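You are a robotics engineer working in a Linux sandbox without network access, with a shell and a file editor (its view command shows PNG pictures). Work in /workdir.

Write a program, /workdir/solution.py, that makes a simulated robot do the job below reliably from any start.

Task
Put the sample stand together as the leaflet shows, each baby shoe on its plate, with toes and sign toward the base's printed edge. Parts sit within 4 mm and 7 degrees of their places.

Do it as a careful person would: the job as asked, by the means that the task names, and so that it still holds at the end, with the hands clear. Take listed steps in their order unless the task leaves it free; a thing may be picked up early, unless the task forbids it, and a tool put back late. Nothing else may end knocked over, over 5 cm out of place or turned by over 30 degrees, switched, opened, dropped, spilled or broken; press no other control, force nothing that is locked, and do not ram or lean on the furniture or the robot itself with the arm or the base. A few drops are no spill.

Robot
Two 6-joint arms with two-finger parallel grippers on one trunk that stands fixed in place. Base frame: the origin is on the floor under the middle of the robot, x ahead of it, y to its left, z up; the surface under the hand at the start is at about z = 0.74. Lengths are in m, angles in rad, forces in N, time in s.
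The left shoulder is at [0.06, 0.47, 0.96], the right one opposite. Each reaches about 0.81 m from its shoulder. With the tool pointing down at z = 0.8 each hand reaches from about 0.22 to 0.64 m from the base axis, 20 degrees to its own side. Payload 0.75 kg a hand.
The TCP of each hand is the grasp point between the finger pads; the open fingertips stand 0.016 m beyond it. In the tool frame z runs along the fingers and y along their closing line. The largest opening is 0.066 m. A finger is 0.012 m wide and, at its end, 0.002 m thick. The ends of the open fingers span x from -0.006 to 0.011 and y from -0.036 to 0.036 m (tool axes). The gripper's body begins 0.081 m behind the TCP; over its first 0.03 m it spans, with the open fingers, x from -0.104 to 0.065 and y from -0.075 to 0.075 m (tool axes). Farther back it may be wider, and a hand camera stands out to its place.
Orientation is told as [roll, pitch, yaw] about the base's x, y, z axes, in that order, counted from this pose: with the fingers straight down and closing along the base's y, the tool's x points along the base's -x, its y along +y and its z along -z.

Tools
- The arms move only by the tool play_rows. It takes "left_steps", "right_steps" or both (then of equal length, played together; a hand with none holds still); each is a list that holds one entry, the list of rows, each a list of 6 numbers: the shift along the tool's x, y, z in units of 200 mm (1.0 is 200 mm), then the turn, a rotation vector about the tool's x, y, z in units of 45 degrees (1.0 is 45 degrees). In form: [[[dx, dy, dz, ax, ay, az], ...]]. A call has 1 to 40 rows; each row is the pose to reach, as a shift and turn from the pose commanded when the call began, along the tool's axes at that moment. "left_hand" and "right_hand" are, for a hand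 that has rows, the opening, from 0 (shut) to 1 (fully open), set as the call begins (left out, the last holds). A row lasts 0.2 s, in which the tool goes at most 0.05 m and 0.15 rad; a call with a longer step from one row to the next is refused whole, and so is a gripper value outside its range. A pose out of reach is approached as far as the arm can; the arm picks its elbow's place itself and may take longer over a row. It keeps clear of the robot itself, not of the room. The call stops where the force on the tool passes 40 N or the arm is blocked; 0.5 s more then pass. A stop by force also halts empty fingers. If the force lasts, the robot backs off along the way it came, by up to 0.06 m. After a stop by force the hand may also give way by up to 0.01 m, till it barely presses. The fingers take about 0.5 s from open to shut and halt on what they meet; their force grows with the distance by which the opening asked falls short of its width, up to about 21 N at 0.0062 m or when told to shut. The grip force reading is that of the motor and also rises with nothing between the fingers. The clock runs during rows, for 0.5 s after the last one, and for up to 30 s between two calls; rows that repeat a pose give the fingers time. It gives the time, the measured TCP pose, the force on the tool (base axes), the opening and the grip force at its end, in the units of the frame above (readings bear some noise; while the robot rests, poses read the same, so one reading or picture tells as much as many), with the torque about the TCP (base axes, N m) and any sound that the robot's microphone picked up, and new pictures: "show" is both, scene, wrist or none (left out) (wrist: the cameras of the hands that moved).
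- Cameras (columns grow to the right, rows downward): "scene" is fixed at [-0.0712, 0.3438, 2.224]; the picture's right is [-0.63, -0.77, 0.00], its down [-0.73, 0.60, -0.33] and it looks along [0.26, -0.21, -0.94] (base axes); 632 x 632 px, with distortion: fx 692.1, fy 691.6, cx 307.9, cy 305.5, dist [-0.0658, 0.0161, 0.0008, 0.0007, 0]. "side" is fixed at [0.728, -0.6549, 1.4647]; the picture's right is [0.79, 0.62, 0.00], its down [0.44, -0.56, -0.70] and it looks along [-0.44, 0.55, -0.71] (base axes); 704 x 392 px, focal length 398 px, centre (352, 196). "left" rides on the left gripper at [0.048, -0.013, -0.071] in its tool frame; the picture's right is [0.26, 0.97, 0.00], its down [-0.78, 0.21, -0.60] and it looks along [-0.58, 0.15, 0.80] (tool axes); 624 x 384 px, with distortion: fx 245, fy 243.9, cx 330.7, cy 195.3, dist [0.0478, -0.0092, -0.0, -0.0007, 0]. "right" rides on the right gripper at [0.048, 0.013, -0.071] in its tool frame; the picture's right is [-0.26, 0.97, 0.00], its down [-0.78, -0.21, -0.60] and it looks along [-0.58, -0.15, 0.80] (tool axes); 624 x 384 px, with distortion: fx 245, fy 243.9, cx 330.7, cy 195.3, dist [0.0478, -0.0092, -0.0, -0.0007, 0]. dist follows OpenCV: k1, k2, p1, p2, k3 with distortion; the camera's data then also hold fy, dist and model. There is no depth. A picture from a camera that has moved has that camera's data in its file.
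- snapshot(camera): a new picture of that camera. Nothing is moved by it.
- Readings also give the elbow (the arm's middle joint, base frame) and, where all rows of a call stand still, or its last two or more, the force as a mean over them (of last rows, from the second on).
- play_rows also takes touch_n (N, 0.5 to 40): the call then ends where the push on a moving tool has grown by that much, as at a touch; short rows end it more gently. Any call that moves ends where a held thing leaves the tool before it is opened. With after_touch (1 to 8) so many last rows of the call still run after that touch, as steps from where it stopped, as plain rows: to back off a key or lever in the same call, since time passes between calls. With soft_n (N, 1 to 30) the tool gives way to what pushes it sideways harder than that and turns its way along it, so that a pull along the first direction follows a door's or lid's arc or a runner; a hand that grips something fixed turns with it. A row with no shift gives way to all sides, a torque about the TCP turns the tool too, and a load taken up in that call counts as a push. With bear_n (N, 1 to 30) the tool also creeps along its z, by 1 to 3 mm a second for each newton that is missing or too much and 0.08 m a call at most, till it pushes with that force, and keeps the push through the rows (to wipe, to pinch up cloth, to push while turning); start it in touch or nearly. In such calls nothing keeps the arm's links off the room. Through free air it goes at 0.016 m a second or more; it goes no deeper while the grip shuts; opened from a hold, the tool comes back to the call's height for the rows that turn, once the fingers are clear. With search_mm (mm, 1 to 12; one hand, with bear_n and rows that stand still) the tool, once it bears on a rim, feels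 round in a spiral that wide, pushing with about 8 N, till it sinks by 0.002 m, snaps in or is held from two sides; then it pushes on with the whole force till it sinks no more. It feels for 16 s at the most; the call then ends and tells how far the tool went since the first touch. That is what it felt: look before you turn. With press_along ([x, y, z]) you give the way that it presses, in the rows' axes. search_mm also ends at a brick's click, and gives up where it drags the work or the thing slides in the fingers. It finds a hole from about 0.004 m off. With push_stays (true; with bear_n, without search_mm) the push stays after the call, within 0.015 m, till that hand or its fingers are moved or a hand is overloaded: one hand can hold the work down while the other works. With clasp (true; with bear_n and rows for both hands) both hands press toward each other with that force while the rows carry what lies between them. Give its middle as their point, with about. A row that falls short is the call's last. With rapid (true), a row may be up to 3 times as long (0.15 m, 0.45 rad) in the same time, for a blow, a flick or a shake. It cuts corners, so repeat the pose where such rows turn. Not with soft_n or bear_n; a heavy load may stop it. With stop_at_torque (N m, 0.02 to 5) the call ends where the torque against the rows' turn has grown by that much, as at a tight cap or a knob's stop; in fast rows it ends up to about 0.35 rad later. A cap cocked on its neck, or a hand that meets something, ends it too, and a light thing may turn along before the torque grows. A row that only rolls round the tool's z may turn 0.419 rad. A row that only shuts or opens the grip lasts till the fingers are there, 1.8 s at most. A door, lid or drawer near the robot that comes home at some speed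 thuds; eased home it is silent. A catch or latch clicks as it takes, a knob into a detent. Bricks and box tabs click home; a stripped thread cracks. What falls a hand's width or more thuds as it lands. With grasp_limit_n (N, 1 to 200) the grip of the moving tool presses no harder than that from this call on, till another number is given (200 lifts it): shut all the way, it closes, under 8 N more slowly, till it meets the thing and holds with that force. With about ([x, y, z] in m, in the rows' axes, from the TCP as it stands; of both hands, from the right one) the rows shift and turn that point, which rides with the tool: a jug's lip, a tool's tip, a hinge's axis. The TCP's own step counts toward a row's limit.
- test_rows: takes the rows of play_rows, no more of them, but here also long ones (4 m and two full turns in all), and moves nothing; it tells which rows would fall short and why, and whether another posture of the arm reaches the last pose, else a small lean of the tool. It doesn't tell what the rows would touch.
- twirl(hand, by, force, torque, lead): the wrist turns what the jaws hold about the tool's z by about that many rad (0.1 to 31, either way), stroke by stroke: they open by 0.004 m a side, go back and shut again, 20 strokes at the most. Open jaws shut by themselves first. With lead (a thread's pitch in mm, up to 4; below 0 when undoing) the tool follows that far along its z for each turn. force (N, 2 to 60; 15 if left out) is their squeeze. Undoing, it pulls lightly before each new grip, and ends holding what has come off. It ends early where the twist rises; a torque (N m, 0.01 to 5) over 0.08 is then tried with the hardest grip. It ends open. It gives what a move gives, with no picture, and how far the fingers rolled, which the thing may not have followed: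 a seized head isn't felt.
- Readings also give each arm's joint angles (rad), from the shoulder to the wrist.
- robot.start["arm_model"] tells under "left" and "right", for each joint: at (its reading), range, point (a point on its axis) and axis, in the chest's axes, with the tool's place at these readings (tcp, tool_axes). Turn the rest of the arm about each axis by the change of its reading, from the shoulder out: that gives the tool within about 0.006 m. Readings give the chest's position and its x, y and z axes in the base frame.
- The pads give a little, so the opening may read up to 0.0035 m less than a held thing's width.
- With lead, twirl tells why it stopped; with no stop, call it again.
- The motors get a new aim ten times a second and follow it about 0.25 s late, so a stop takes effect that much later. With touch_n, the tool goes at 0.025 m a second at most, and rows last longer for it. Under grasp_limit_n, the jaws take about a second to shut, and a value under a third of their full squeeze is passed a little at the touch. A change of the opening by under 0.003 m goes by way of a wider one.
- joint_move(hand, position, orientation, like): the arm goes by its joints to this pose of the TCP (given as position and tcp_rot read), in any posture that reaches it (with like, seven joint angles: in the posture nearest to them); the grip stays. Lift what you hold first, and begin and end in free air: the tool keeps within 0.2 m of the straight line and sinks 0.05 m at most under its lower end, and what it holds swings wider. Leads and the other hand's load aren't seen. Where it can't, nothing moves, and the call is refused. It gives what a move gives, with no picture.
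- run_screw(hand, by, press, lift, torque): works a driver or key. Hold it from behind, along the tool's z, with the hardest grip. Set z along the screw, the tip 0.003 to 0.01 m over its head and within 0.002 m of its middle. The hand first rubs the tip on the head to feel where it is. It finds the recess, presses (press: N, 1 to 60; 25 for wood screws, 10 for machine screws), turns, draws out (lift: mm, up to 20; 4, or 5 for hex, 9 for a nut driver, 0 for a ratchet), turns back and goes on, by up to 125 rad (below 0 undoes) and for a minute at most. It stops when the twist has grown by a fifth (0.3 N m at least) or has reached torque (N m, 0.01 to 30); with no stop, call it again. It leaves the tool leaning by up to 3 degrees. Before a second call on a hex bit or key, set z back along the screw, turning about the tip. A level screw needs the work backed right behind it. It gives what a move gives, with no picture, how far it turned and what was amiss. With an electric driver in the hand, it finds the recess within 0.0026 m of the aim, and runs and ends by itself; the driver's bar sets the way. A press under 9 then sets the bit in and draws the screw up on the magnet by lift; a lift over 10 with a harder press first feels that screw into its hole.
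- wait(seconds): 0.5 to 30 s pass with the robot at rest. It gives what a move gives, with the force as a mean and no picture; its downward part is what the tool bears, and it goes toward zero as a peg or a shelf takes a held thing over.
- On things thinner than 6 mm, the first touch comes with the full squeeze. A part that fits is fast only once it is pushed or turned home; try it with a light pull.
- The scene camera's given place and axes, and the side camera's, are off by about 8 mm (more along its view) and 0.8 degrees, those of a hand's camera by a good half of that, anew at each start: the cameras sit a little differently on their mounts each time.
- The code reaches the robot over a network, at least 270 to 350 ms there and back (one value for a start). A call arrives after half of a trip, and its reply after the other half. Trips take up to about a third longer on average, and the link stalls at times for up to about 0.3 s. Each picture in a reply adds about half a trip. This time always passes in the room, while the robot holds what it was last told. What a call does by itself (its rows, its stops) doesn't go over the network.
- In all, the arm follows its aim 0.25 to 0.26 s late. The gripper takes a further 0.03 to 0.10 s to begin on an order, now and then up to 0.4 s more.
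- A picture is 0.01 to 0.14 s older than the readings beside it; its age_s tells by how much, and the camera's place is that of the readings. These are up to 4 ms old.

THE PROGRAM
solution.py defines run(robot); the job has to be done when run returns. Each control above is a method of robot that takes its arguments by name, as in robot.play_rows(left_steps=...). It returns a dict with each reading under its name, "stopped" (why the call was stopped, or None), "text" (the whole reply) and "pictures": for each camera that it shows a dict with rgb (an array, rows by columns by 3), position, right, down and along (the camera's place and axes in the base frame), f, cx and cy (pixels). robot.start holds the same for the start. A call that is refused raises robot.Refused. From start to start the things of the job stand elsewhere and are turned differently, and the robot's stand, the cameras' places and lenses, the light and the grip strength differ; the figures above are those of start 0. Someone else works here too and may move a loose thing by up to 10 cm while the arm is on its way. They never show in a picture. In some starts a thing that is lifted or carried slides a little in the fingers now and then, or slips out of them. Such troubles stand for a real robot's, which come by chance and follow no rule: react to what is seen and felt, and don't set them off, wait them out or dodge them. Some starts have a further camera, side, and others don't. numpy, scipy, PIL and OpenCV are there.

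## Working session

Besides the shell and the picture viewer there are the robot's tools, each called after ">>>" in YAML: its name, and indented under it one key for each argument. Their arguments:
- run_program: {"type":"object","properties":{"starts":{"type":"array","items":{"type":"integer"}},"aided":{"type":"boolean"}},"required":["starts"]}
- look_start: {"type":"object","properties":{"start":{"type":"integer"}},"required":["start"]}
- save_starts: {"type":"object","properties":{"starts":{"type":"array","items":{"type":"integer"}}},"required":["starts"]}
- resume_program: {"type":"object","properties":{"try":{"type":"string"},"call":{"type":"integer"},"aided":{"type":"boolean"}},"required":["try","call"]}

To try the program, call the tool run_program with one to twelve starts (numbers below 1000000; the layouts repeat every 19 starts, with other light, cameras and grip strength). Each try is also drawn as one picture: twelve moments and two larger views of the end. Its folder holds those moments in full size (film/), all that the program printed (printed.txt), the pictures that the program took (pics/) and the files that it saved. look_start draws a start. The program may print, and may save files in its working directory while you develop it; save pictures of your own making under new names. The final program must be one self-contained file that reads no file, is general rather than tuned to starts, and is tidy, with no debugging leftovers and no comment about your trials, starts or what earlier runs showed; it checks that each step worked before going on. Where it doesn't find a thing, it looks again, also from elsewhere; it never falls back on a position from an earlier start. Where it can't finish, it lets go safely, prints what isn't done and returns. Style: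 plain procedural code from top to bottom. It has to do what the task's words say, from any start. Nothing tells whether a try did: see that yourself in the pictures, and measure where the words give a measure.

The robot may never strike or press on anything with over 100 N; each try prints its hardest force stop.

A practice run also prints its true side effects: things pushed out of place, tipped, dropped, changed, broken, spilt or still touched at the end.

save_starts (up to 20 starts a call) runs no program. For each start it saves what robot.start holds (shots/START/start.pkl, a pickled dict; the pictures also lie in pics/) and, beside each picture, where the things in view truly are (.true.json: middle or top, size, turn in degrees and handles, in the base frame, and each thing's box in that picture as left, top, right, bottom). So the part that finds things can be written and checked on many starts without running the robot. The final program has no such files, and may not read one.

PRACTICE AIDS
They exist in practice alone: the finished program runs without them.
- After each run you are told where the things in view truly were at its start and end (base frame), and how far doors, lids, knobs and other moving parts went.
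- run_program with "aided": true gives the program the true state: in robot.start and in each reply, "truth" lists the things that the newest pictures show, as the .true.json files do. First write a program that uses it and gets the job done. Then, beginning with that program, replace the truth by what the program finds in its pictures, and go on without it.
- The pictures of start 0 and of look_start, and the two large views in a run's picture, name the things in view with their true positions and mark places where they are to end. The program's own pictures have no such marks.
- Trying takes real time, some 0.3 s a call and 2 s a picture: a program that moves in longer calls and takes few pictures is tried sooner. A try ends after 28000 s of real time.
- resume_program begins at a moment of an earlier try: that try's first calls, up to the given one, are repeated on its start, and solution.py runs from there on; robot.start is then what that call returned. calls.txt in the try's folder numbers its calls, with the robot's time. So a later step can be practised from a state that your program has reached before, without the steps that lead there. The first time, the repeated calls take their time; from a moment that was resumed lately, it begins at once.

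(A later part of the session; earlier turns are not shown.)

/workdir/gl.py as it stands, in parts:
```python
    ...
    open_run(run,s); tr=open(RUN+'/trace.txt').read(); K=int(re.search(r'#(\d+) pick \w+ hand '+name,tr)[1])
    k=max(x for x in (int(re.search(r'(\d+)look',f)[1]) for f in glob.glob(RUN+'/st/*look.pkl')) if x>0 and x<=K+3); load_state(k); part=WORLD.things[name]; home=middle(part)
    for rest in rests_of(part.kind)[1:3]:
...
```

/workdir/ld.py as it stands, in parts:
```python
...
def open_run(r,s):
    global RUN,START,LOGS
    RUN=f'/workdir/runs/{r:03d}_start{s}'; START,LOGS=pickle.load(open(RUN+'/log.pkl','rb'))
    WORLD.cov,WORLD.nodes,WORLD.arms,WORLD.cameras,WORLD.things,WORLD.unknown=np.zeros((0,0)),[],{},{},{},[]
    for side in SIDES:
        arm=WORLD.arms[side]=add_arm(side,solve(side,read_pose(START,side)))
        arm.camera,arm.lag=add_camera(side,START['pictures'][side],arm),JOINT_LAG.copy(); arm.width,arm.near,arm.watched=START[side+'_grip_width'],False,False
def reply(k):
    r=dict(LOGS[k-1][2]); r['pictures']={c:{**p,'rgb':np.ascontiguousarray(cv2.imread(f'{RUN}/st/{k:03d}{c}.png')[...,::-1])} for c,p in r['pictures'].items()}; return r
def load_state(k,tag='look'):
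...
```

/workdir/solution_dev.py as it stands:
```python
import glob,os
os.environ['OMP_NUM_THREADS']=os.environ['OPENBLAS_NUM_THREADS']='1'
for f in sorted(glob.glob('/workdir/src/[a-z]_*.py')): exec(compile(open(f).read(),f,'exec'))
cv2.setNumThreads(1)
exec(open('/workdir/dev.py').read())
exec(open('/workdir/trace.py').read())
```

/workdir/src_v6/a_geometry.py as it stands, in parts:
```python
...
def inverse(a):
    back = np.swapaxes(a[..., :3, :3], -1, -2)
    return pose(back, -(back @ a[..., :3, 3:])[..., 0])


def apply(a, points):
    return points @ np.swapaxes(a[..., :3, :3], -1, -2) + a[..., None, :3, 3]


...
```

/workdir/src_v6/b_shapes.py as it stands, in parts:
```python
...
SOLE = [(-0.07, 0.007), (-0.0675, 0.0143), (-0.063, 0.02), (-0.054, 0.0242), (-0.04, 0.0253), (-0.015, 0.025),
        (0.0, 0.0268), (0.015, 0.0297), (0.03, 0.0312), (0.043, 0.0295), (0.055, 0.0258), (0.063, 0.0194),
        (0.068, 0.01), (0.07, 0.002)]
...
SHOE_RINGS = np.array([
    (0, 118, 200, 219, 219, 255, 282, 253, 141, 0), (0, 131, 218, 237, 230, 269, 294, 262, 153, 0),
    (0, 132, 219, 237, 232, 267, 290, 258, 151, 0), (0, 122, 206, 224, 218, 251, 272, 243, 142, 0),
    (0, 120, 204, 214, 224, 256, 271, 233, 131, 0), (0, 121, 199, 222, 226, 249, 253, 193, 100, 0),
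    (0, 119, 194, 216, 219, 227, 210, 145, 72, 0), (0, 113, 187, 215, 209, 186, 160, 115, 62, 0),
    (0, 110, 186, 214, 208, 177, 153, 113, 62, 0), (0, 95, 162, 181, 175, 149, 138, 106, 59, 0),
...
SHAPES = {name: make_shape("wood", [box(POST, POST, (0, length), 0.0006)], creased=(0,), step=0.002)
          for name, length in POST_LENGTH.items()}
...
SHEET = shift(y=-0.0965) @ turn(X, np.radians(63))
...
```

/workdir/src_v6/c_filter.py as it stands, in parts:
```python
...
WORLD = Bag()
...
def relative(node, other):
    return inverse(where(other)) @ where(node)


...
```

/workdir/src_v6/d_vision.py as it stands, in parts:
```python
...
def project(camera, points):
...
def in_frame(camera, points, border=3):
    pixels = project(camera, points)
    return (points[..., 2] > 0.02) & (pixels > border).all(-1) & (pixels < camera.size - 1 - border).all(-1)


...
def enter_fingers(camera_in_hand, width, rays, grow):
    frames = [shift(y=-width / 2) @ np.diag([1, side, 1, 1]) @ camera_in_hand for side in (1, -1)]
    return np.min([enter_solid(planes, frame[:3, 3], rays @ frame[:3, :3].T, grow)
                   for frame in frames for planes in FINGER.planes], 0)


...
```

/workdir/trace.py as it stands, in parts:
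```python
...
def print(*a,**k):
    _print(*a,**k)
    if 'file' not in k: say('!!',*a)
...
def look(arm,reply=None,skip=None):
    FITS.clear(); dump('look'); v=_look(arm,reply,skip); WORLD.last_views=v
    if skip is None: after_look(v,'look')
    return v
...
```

>>> run_program:
  starts: [38,39,40,41]

```text
start 38: the program ran to its end; ended at 1398 s after 445 calls; force stops 0; side effects: none; picture: runs/024_start38/film.png
truly, at the start (base frame, m): stand base middle [0.457, 0.142, 0.752], turned -100.0 degrees; short post middle [0.396, 0.504, 0.767], turned -14.0 degrees; shoe plate middle [0.298, 0.606, 0.752], turned -144.0 degrees; yellow baby shoe middle [0.348, -0.195, 0.773], turned -107.0 degrees; medium post middle [0.495, 0.392, 0.787], turned -87.0 degrees; shoe plate middle [0.288, 0.455, 0.752], turned 99.0 degrees; pink baby shoe middle [0.338, -0.377, 0.773], turned 91.0 degrees; long post middle [0.489, 0.492, 0.802], turned -87.0 degrees; shoe plate middle [0.319, 0.364, 0.752], turned -88.0 degrees; light blue baby shoe middle [0.301, -0.084, 0.773], turned -78.0 degrees; sign post middle [0.467, 0.349, 0.831], turned -179.0 degrees; purple sign middle [0.491, -0.133, 0.781], turned -107.0 degrees; shoe strap middle [0.355, -0.197, 0.79], turned to -0.0 degrees (shut 0.0, open 110.0); shoe strap middle [0.309, -0.083, 0.79], turned to -0.0 degrees (shut 0.0, open 110.0); shoe strap middle [0.331, -0.377, 0.79], turned to -0.0 degrees (shut 0.0, open 110.0); sign block middle [0.491, -0.133, 0.749], turned -107.0 degrees
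truly, at the end (base frame, m): stand base middle [0.457, 0.142, 0.752], turned -100.0 degrees; short post middle [0.451, 0.245, 0.773], turned -10.0 degrees; shoe plate middle [0.452, 0.245, 0.799], turned 80.0 degrees; yellow baby shoe middle [0.456, 0.244, 0.839], turned 80.0 degrees; medium post middle [0.432, 0.146, 0.788], turned -100.0 degrees; shoe plate middle [0.416, 0.048, 0.859], turned 78.0 degrees; pink baby shoe middle [0.437, 0.147, 0.869], turned 79.0 degrees; long post middle [0.415, 0.048, 0.803], turned 79.0 degrees; shoe plate middle [0.433, 0.147, 0.829], turned 81.0 degrees; light blue baby shoe middle [0.419, 0.047, 0.899], turned 79.0 degrees; sign post middle [0.538, 0.128, 0.837], turned 80.0 degrees; purple sign middle [0.538, 0.128, 0.951], turned -100.0 degrees; post rack middle [0.491, 0.467, 0.75], turned -87.0 degrees; shoe strap middle [0.448, 0.246, 0.856], turned to -0.0 degrees (shut 0.0, open 110.0)
truly, parts that move: shoe strap turns from 0 (shut) to 110 (open) degrees: -0 at the start, -0 to -0 on the way, -0 at the end; shoe strap turns from 0 (shut) to 110 (open) degrees: -0 at the start, -0 to -0 on the way, -0 at the end; shoe strap turns from 0 (shut) to 110 (open) degrees: -0 at the start, -0 to -0 on the way, -0 at the end; shoe strap turns from 0 (shut) to 110 (open) degrees: -0 at the start, -0 to -0 on the way, -0 at the end; shoe strap turns from 0 (shut) to 110 (open) degrees: -0 at the start, -0 to -0 on the way, -0 at the end; shoe strap turns from 0 (shut) to 110 (open) degrees: -0 at the start, -0 to -0 on the way, -0 at the end; shoe strap turns from 0 (shut) to 110 (open) degrees: -0 at the start, -0 to -0 on the way, -0 at the end; shoe strap turns from 0 (shut) to 110 (open) degrees: -0 at the start, -0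 to -0 on the way, -0 at the end
the yellow shoe isn't seen where it was
the stand is put together

start 39: the program ran to its end; ended at 1249 s after 434 calls; force stops 0; side effects: none; picture: runs/024_start39/film.png
truly, at the start (base frame, m): stand base middle [0.339, 0.204, 0.752], turned -93.0 degrees; short post middle [0.504, 0.296, 0.767], turned 8.0 degrees; shoe plate middle [0.282, 0.609, 0.752], turned -74.0 degrees; yellow baby shoe middle [0.359, -0.108, 0.773], turned 55.0 degrees; medium post middle [0.582, 0.39, 0.787], turned -84.0 degrees; shoe plate middle [0.317, 0.507, 0.752], turned -94.0 degrees; pink baby shoe middle [0.374, -0.323, 0.773], turned 95.0 degrees; long post middle [0.571, 0.489, 0.802], turned -84.0 degrees; shoe plate middle [0.39, 0.409, 0.752], turned -89.0 degrees; light blue baby shoe middle [0.54, 0.054, 0.773], turned 1.0 degrees; sign post middle [0.422, 0.722, 0.831], turned -135.0 degrees; purple sign middle [0.519, -0.102, 0.781], turned -123.0 degrees; shoe strap middle [0.353, -0.104, 0.79], turned to -0.0 degrees (shut 0.0, open 110.0); shoe strap middle [0.366, -0.324, 0.79], turned to -0.0 degrees (shut 0.0, open 110.0); sign block middle [0.519, -0.102, 0.749], turned -123.0 degrees; shoe strap middle [0.54, 0.061, 0.79], turned to -0.0 degrees (shut 0.0, open 110.0)
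truly, at the end (base frame, m): stand base middle [0.339, 0.203, 0.752], turned -93.0 degrees; short post middle [0.32, 0.305, 0.773], turned -3.0 degrees; shoe plate middle [0.315, 0.205, 0.829], turned 87.0 degrees; yellow baby shoe middle [0.324, 0.305, 0.839], turned 86.0 degrees; medium post middle [0.314, 0.205, 0.788], turned 87.0 degrees; shoe plate middle [0.31, 0.105, 0.859], turned 88.0 degrees; pink baby shoe middle [0.319, 0.205, 0.869], turned 87.0 degrees; long post middle [0.309, 0.105, 0.803], turned 87.0 degrees; shoe plate middle [0.321, 0.305, 0.799], turned 87.0 degrees; light blue baby shoe middle [0.313, 0.105, 0.899], turned 87.0 degrees; sign post middle [0.421, 0.199, 0.837], turned -93.0 degrees; purple sign middle [0.421, 0.198, 0.951], turned -93.0 degrees; shoe strap middle [0.316, 0.306, 0.856], turned to -0.0 degrees (shut 0.0, open 110.0); shoe strap middle [0.312, 0.206, 0.886], turned to -0.0 degrees (shut 0.0, open 110.0); post rack middle [0.573, 0.464, 0.75], turned -84.0 degrees
truly, parts that move: shoe strap turns from 0 (shut) to 110 (open) degrees: -0 at the start, -0 to -0 on the way, -0 at the end; shoe strap turns from 0 (shut) to 110 (open) degrees: -0 at the start, -0 to -0 on the way, -0 at the end; shoe strap turns from 0 (shut) to 110 (open) degrees: -0 at the start, -0 to -0 on the way, -0 at the end; shoe strap turns from 0 (shut) to 110 (open) degrees: -0 at the start, -0 to -0 on the way, -0 at the end; shoe strap turns from 0 (shut) to 110 (open) degrees: -0 at the start, -0 to -0 on the way, -0 at the end; shoe strap turns from 0 (shut) to 110 (open) degrees: -0 at the start, -0 to -0 on the way, -0 at the end; shoe strap turns from 0 (shut) to 110 (open) degrees: 0.1 at the start, 0.1 to 0.1 on the way, 0.1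 at the end; shoe strap turns from 0 (shut) to 110 (open) degrees: 0.1 at the start, 0.1 to 0.1 on the way, 0.1 at the end
the stand is put together

start 40: the program ran to its end; ended at 1237 s after 441 calls; force stops 0; side effects: none; picture: runs/024_start40/film.png
truly, at the start (base frame, m): stand base middle [0.359, 0.325, 0.752], turned -107.0 degrees; short post middle [0.424, 0.58, 0.767], turned -148.0 degrees; shoe plate middle [0.408, 0.854, 0.752], turned 90.0 degrees; yellow baby shoe middle [0.598, 0.17, 0.773], turned 1.0 degrees; medium post middle [0.577, 0.607, 0.787], turned -79.0 degrees; shoe plate middle [0.258, 0.713, 0.752], turned -13.0 degrees; pink baby shoe middle [0.294, -0.159, 0.773], turned -61.0 degrees; long post middle [0.558, 0.705, 0.802], turned -79.0 degrees; shoe plate middle [0.263, 0.561, 0.752], turned -90.0 degrees; light blue baby shoe middle [0.345, -0.026, 0.773], turned -106.0 degrees; sign post middle [0.628, 0.482, 0.831], turned 1.0 degrees; purple sign middle [0.506, 0.009, 0.781], turned -87.0 degrees; shoe strap middle [0.352, -0.028, 0.79], turned to -0.0 degrees (shut 0.0, open 110.0); shoe strap middle [0.301, -0.156, 0.79], turned to -0.0 degrees (shut 0.0, open 110.0); sign block middle [0.506, 0.009, 0.749], turned -87.0 degrees; shoe strap middle [0.598, 0.177, 0.79], turned to -0.0 degrees (shut 0.0, open 110.0)
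truly, at the end (base frame, m): stand base middle [0.359, 0.325, 0.752], turned -107.0 degrees; short post middle [0.364, 0.428, 0.773], turned 163.0 degrees; shoe plate middle [0.365, 0.428, 0.799], turned 73.0 degrees; yellow baby shoe middle [0.369, 0.427, 0.839], turned 73.0 degrees; medium post middle [0.335, 0.332, 0.788], turned 163.0 degrees; shoe plate middle [0.336, 0.333, 0.829], turned 73.0 degrees; pink baby shoe middle [0.34, 0.332, 0.869], turned 73.0 degrees; long post middle [0.306, 0.237, 0.803], turned 163.0 degrees; shoe plate middle [0.307, 0.237, 0.859], turned 73.0 degrees; light blue baby shoe middle [0.309, 0.237, 0.899], turned 73.0 degrees; sign post middle [0.437, 0.301, 0.837], turned -107.0 degrees; purple sign middle [0.437, 0.3, 0.951], turned -107.0 degrees; shoe strap middle [0.362, 0.429, 0.856], turned to -0.0 degrees (shut 0.0, open 110.0); shoe strap middle [0.333, 0.334, 0.886], turned to -0.0 degrees (shut 0.0, open 110.0); shoe strap middle [0.302, 0.239, 0.916], turned to -0.0 degrees (shut 0.0, open 110.0)
truly, parts that move: shoe strap turns from 0 (shut) to 110 (open) degrees: -0 at the start, -0 to -0 on the way, -0 at the end; shoe strap turns from 0 (shut) to 110 (open) degrees: -0 at the start, -0 to 0.1 on the way, 0.1 at the end; shoe strap turns from 0 (shut) to 110 (open) degrees: -0 at the start, -0 to -0 on the way, -0 at the end; shoe strap turns from 0 (shut) to 110 (open) degrees: -0 at the start, -0 to 0.1 on the way, -0 at the end; shoe strap turns from 0 (shut) to 110 (open) degrees: 0.1 at the start, 0.1 to 0.1 on the way, 0.1 at the end; shoe strap turns from 0 (shut) to 110 (open) degrees: 0.1 at the start, 0.1 to 0.1 on the way, 0.1 at the end; shoe strap turns from 0 (shut) to 110 (open) degrees: 0.1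 at the start, 0.1 to 0.1 on the way, 0.1 at the end; shoe strap turns from 0 (shut) to 110 (open) degrees: 0.1 at the start, 0.1 to 0.1 on the way, 0.1 at the end
the stand is put together

start 41: the program ran to its end; ended at 1258 s after 410 calls; force stops 0; side effects: none; picture: runs/024_start41/film.png
truly, at the start (base frame, m): stand base middle [0.481, 0.245, 0.752], turned -86.0 degrees; short post middle [0.623, 0.32, 0.767], turned 108.0 degrees; shoe plate middle [0.488, 0.705, 0.752], turned -3.0 degrees; yellow baby shoe middle [0.406, -0.088, 0.773], turned -83.0 degrees; medium post middle [0.599, 0.496, 0.787], turned -86.0 degrees; shoe plate middle [0.427, 0.574, 0.752], turned -87.0 degrees; pink baby shoe middle [0.459, -0.224, 0.773], turned 159.0 degrees; long post middle [0.593, 0.596, 0.802], turned -86.0 degrees; shoe plate middle [0.457, 0.463, 0.752], turned -85.0 degrees; light blue baby shoe middle [0.362, 0.02, 0.773], turned -83.0 degrees; sign post middle [0.759, 0.423, 0.831], turned -13.0 degrees; purple sign middle [0.584, -0.085, 0.781], turned -106.0 degrees; shoe strap middle [0.369, 0.021, 0.79], turned to -0.0 degrees (shut 0.0, open 110.0); shoe strap middle [0.413, -0.088, 0.79], turned to -0.0 degrees (shut 0.0, open 110.0); shoe strap middle [0.456, -0.231, 0.79], turned to -0.0 degrees (shut 0.0, open 110.0); sign block middle [0.584, -0.085, 0.749], turned -106.0 degrees
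truly, at the end (base frame, m): stand base middle [0.481, 0.245, 0.752], turned -86.0 degrees; short post middle [0.449, 0.343, 0.773], turned -176.0 degrees; shoe plate middle [0.45, 0.343, 0.799], turned 94.0 degrees; yellow baby shoe middle [0.454, 0.344, 0.839], turned 94.0 degrees; medium post middle [0.456, 0.244, 0.788], turned -176.0 degrees; shoe plate middle [0.457, 0.244, 0.829], turned 94.0 degrees; pink baby shoe middle [0.46, 0.244, 0.869], turned 94.0 degrees; long post middle [0.463, 0.144, 0.803], turned 94.0 degrees; shoe plate middle [0.464, 0.144, 0.859], turned 94.0 degrees; light blue baby shoe middle [0.466, 0.144, 0.899], turned 94.0 degrees; sign post middle [0.563, 0.251, 0.837], turned -85.0 degrees; purple sign middle [0.563, 0.252, 0.951], turned -85.0 degrees; shoe strap middle [0.446, 0.343, 0.856], turned to -0.0 degrees (shut 0.0, open 110.0); shoe strap middle [0.453, 0.244, 0.886], turned to -0.0 degrees (shut 0.0, open 110.0)
truly, parts that move: shoe strap turns from 0 (shut) to 110 (open) degrees: -0 at the start, -0 to -0 on the way, -0 at the end; shoe strap turns from 0 (shut) to 110 (open) degrees: -0 at the start, -0 to -0 on the way, -0 at the end; shoe strap turns from 0 (shut) to 110 (open) degrees: -0 at the start, -0 to -0 on the way, -0 at the end; shoe strap turns from 0 (shut) to 110 (open) degrees: -0 at the start, -0 to -0 on the way, -0 at the end; shoe strap turns from 0 (shut) to 110 (open) degrees: -0 at the start, -0 to -0 on the way, -0 at the end; shoe strap turns from 0 (shut) to 110 (open) degrees: -0 at the start, -0 to -0 on the way, -0 at the end; shoe strap turns from 0 (shut) to 110 (open) degrees: -0 at the start, -0 to -0 on the way, -0 at the end; shoe strap turns from 0 (shut) to 110 (open) degrees: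 -0 at the start, -0 to -0 on the way, -0 at the end
the stand is put together
```

View /workdir/runs/024_start38/film.png

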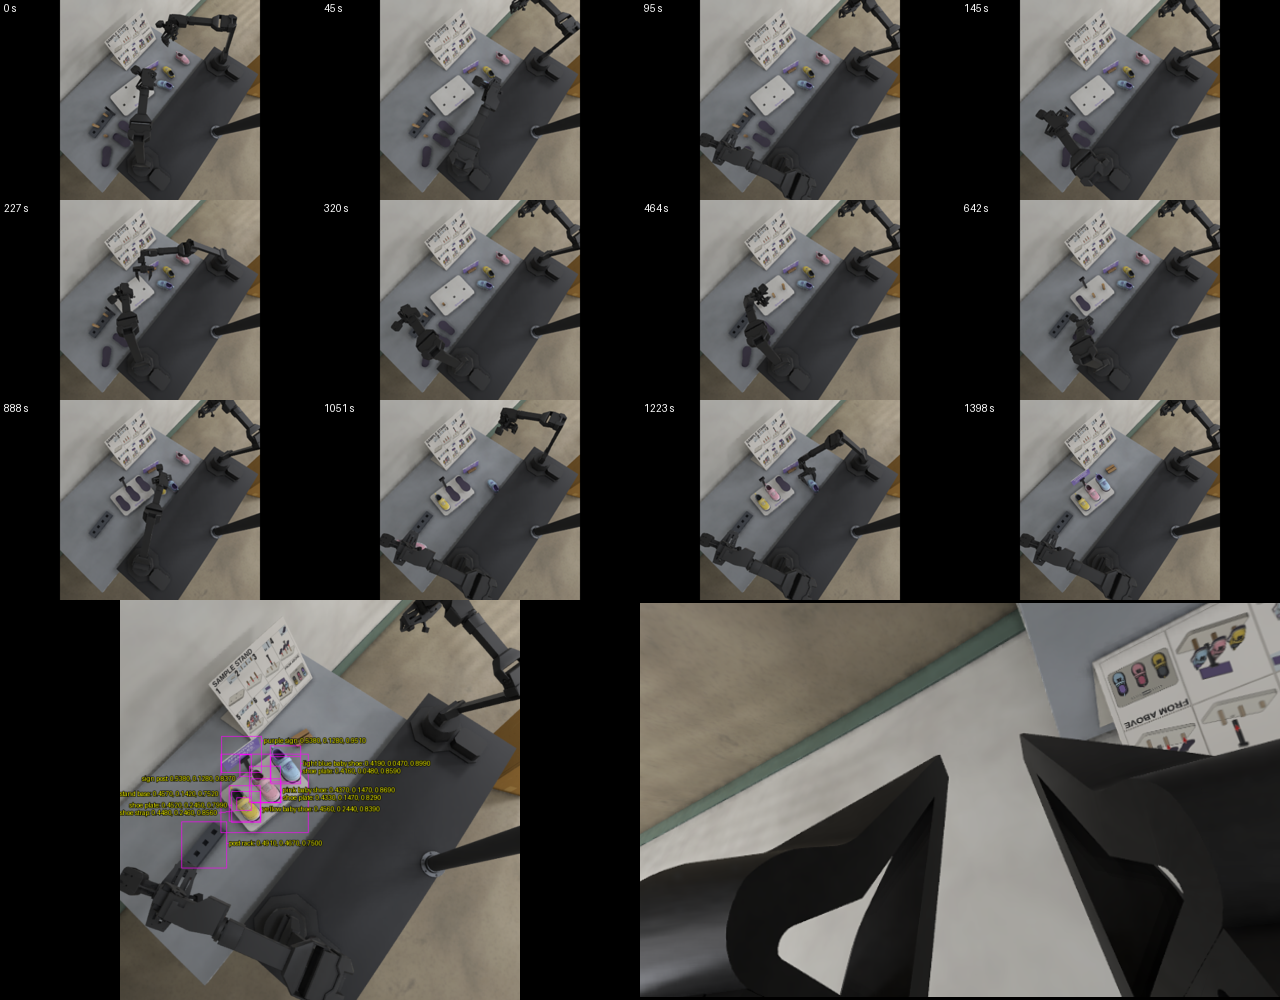

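```bash
cd /workdir; ls runs/024_start38; du -sh runs; df -h /workdir | tail -1; ls runs/024_start38/film | head -20; head -c 600 runs/024_start38/calls.txt
```

```text
calls.txt
film
film.png
pics
printed.txt
solution.py
6.8G	runs
/dev/vda        252G  8.4G   73G  11% /
00_0s.png
01_45s.png
02_95s.png
03_145s.png
04_227s.png
05_320s.png
06_464s.png
07_642s.png
08_888s.png
09_1051s.png
10_1223s.png
11_1398s.png
1 0.9 s joint_move
2 3.0 s play_rows
3 8.1 s play_rows
4 10.4 s play_rows
5 11.7 s joint_move
6 13.5 s play_rows
7 17.4 s play_rows
8 19.7 s play_rows
9 24.6 s play_rows
10 28.3 s play_rows
11 34.3 s play_rows
12 39.1 s play_rows
13 45.0 s play_rows
14 50.1 s play_rows
15 53.5 s play_rows
16 60.0 s play_rows
17 65.2 s play_rows
18 70.0 s play_rows
19 74.9 s play_rows
20 79.2 s play_rows
21 85.9 s play_rows
22 89.6 s play_rows
23 94.6 s play_rows
24 99.7 s play_rows
25 104.1 s play_rows
26 110.9 s play_rows
27 111.6 s snapshot
28 145.0 s play_rows
29 151.3 s play_rows
30 155.1 s play_rows
31 16
```

```bash
cd /workdir; cat > lf.py <<'EOF'
exec(open('ld.py').read())
import re
ims=[]
for run,s in [(23,19),(23,20),(23,21),(23,22),(22,23),(20,5),(23,25),(21,7),(23,27),(23,28),(21,10),(19,11),(21,12),(20,13),(21,14),(21,15),(21,16),(21,17),(21,18)]:
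    open_run(run,s); ks=sorted(int(re.search(r'(\d+)look',f)[1]) for f in glob.glob(RUN+'/st/*look.pkl')); best=(0,None)
    W,H=420,297; g=np.stack(np.meshgrid(np.linspace(-.21,.21,W),np.linspace(.297,0,H),[0.]),-1)[:,:,0]
    for k in ks[20:]:
        if not LOGS[k-1][2].get('pictures'): continue
        try: load_state(k)
        except Exception: continue
        L=WORLD.things['leaflet']
        for c in LOGS[k-1][2]['pictures']:
            if c not in WORLD.cameras: continue
            cam=WORLD.cameras[c]; P=apply(relative(L,cam)@SHEET,g[::20,::20].reshape(-1,3)); ok=in_frame(cam,P); ok[ok]=enter_fingers(cam.local,cam.parent.width,P[ok],.002)>1
            e=inverse(relative(L,cam)@SHEET)[:3,3]-(0,.15,0); v=ok.mean()**3*abs(e[2])/np.linalg.norm(e)**3
            if v>best[0]: best=v,k,c
    _,k,c=best; load_state(k); cam=WORLD.cameras[c]; px=project(cam,apply(relative(WORLD.things['leaflet'],cam)@SHEET,g)).astype(np.float32)
    im=cv2.remap(cv2.imread(f'{RUN}/st/{k:03d}{c}.png'),px[...,0],px[...,1],cv2.INTER_CUBIC); im=np.clip(im*(230/np.percentile(im,95)),0,255).astype(np.uint8)
    cv2.putText(im,str(s%19),(380,25),0,.8,(0,0,255),2); ims.append(im)
ims+=[0*ims[0]]
cv2.imwrite('v/a.png',np.vstack([np.hstack(ims[i:i+4]) for i in range(0,20,4)]))
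EOF
python3 lf.py
```

```text
(no output)
```

View /workdir/v/a.png

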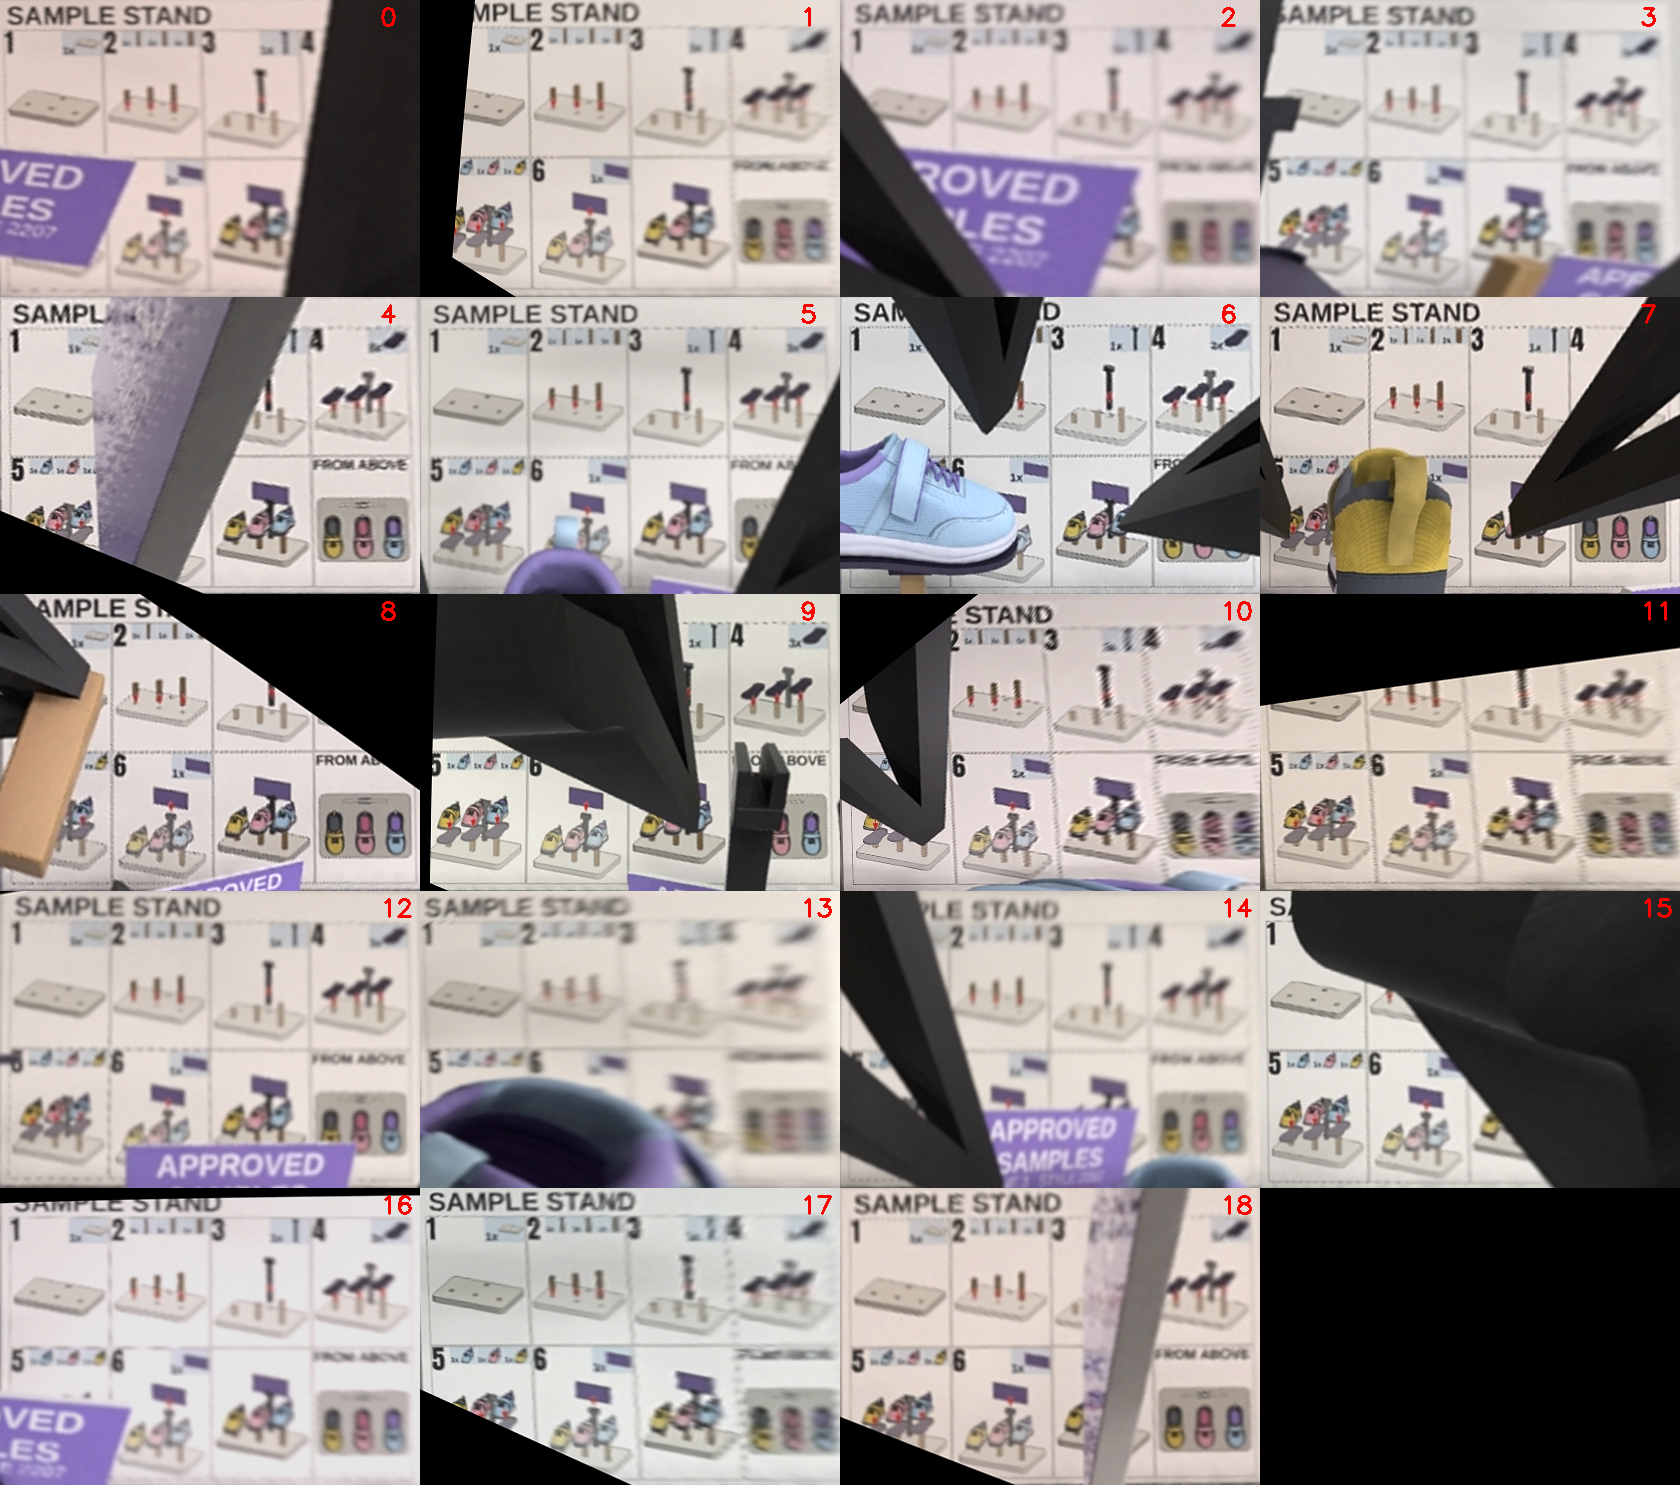

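```bash
cd /workdir; ls runs | head -8; ls v | head -80; grep -l "leaf" *.py; python3 - <<'EOF'
exec(open('ld.py').read())
np.set_printoptions(precision=1,suppress=True,linewidth=200)
print(SHOE_RINGS.shape); R=SHOE_RINGS.reshape(3,-1,SHOE_RINGS.shape[-1]) if SHOE_RINGS.ndim==2 else SHOE_RINGS
s=SHAPES['pink shoe']; print(s.low*1e3,s.high*1e3)
p=s.edges[:,:3]*1e3
for z in (1,3,6,9,12,20): 
    q=p[p[:,2]<z]; print(z,q[:,1].min(),q[:,1].max(),q[:,0].max())
print(np.array(SOLE)*1e3)
EOF
```

```text
002_start16
003_start0
004_start14
005_start16
005_start35
005_start5
006_start16
006_start24
a.png
b.png
c.png
cal16.png
cal35.png
cal5.png
p1.txt
p2.txt
s0_left.png
s0_right.png
s0_scene.png
s0_side.png
sc0.png
sc12.png
sc18.png
sc6.png
b_shapes_ba.py
c2.py
cal2.py
d1.py
e5.py
edit1.py
ex.py
fo.py
lf.py
q6.py
sm.py
solution.py
t1.py
t4.py
t7.py
(13, 10, 3)
[-29.  -76.4   0.9] [29.  67.4 66.8]
1 -55.386276565133386 -38.32550663871419 21.878188638138695
3 -66.22858243926501 44.101763472684674 28.866292391170305
6 -67.25664796316849 62.46261150162371 29.33125608034968
9 -67.3 67.11726887820117 29.33125608034968
12 -67.3 67.25 29.33125608034968
20 -67.3 67.35 29.33125608034968
[[-70.    7. ]
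 [-67.5  14.3]
 [-63.   20. ]
 [-54.   24.2]
 [-40.   25.3]
 [-15.   25. ]
 [  0.   26.8]
 [ 15.   29.7]
 [ 30.   31.2]
 [ 43.   29.5]
 [ 55.   25.8]
 [ 63.   19.4]
 [ 68.   10. ]
 [ 70.    2. ]]
```

```bash
cd /workdir; cp solution_dev.py solution.py; tail -9 trace.py | head -4 | cut -c1-120; rm -rf runs/00[3-9]_*/st runs/01[0-8]_*/st
```

```text
 23:[('medium post','lift'),('yellow shoe','lift')],25:[('blue shoe','hover')],27:[('high plate','hover'),('short post',
DROPS=DROPS.get(int(os.getcwd().split('start')[-1]) if 'start' in os.getcwd() else -1,[])
def force_drop(arm,part,stage):
    if (part.name,stage) in DROPS and holder_of(part) is arm:
```

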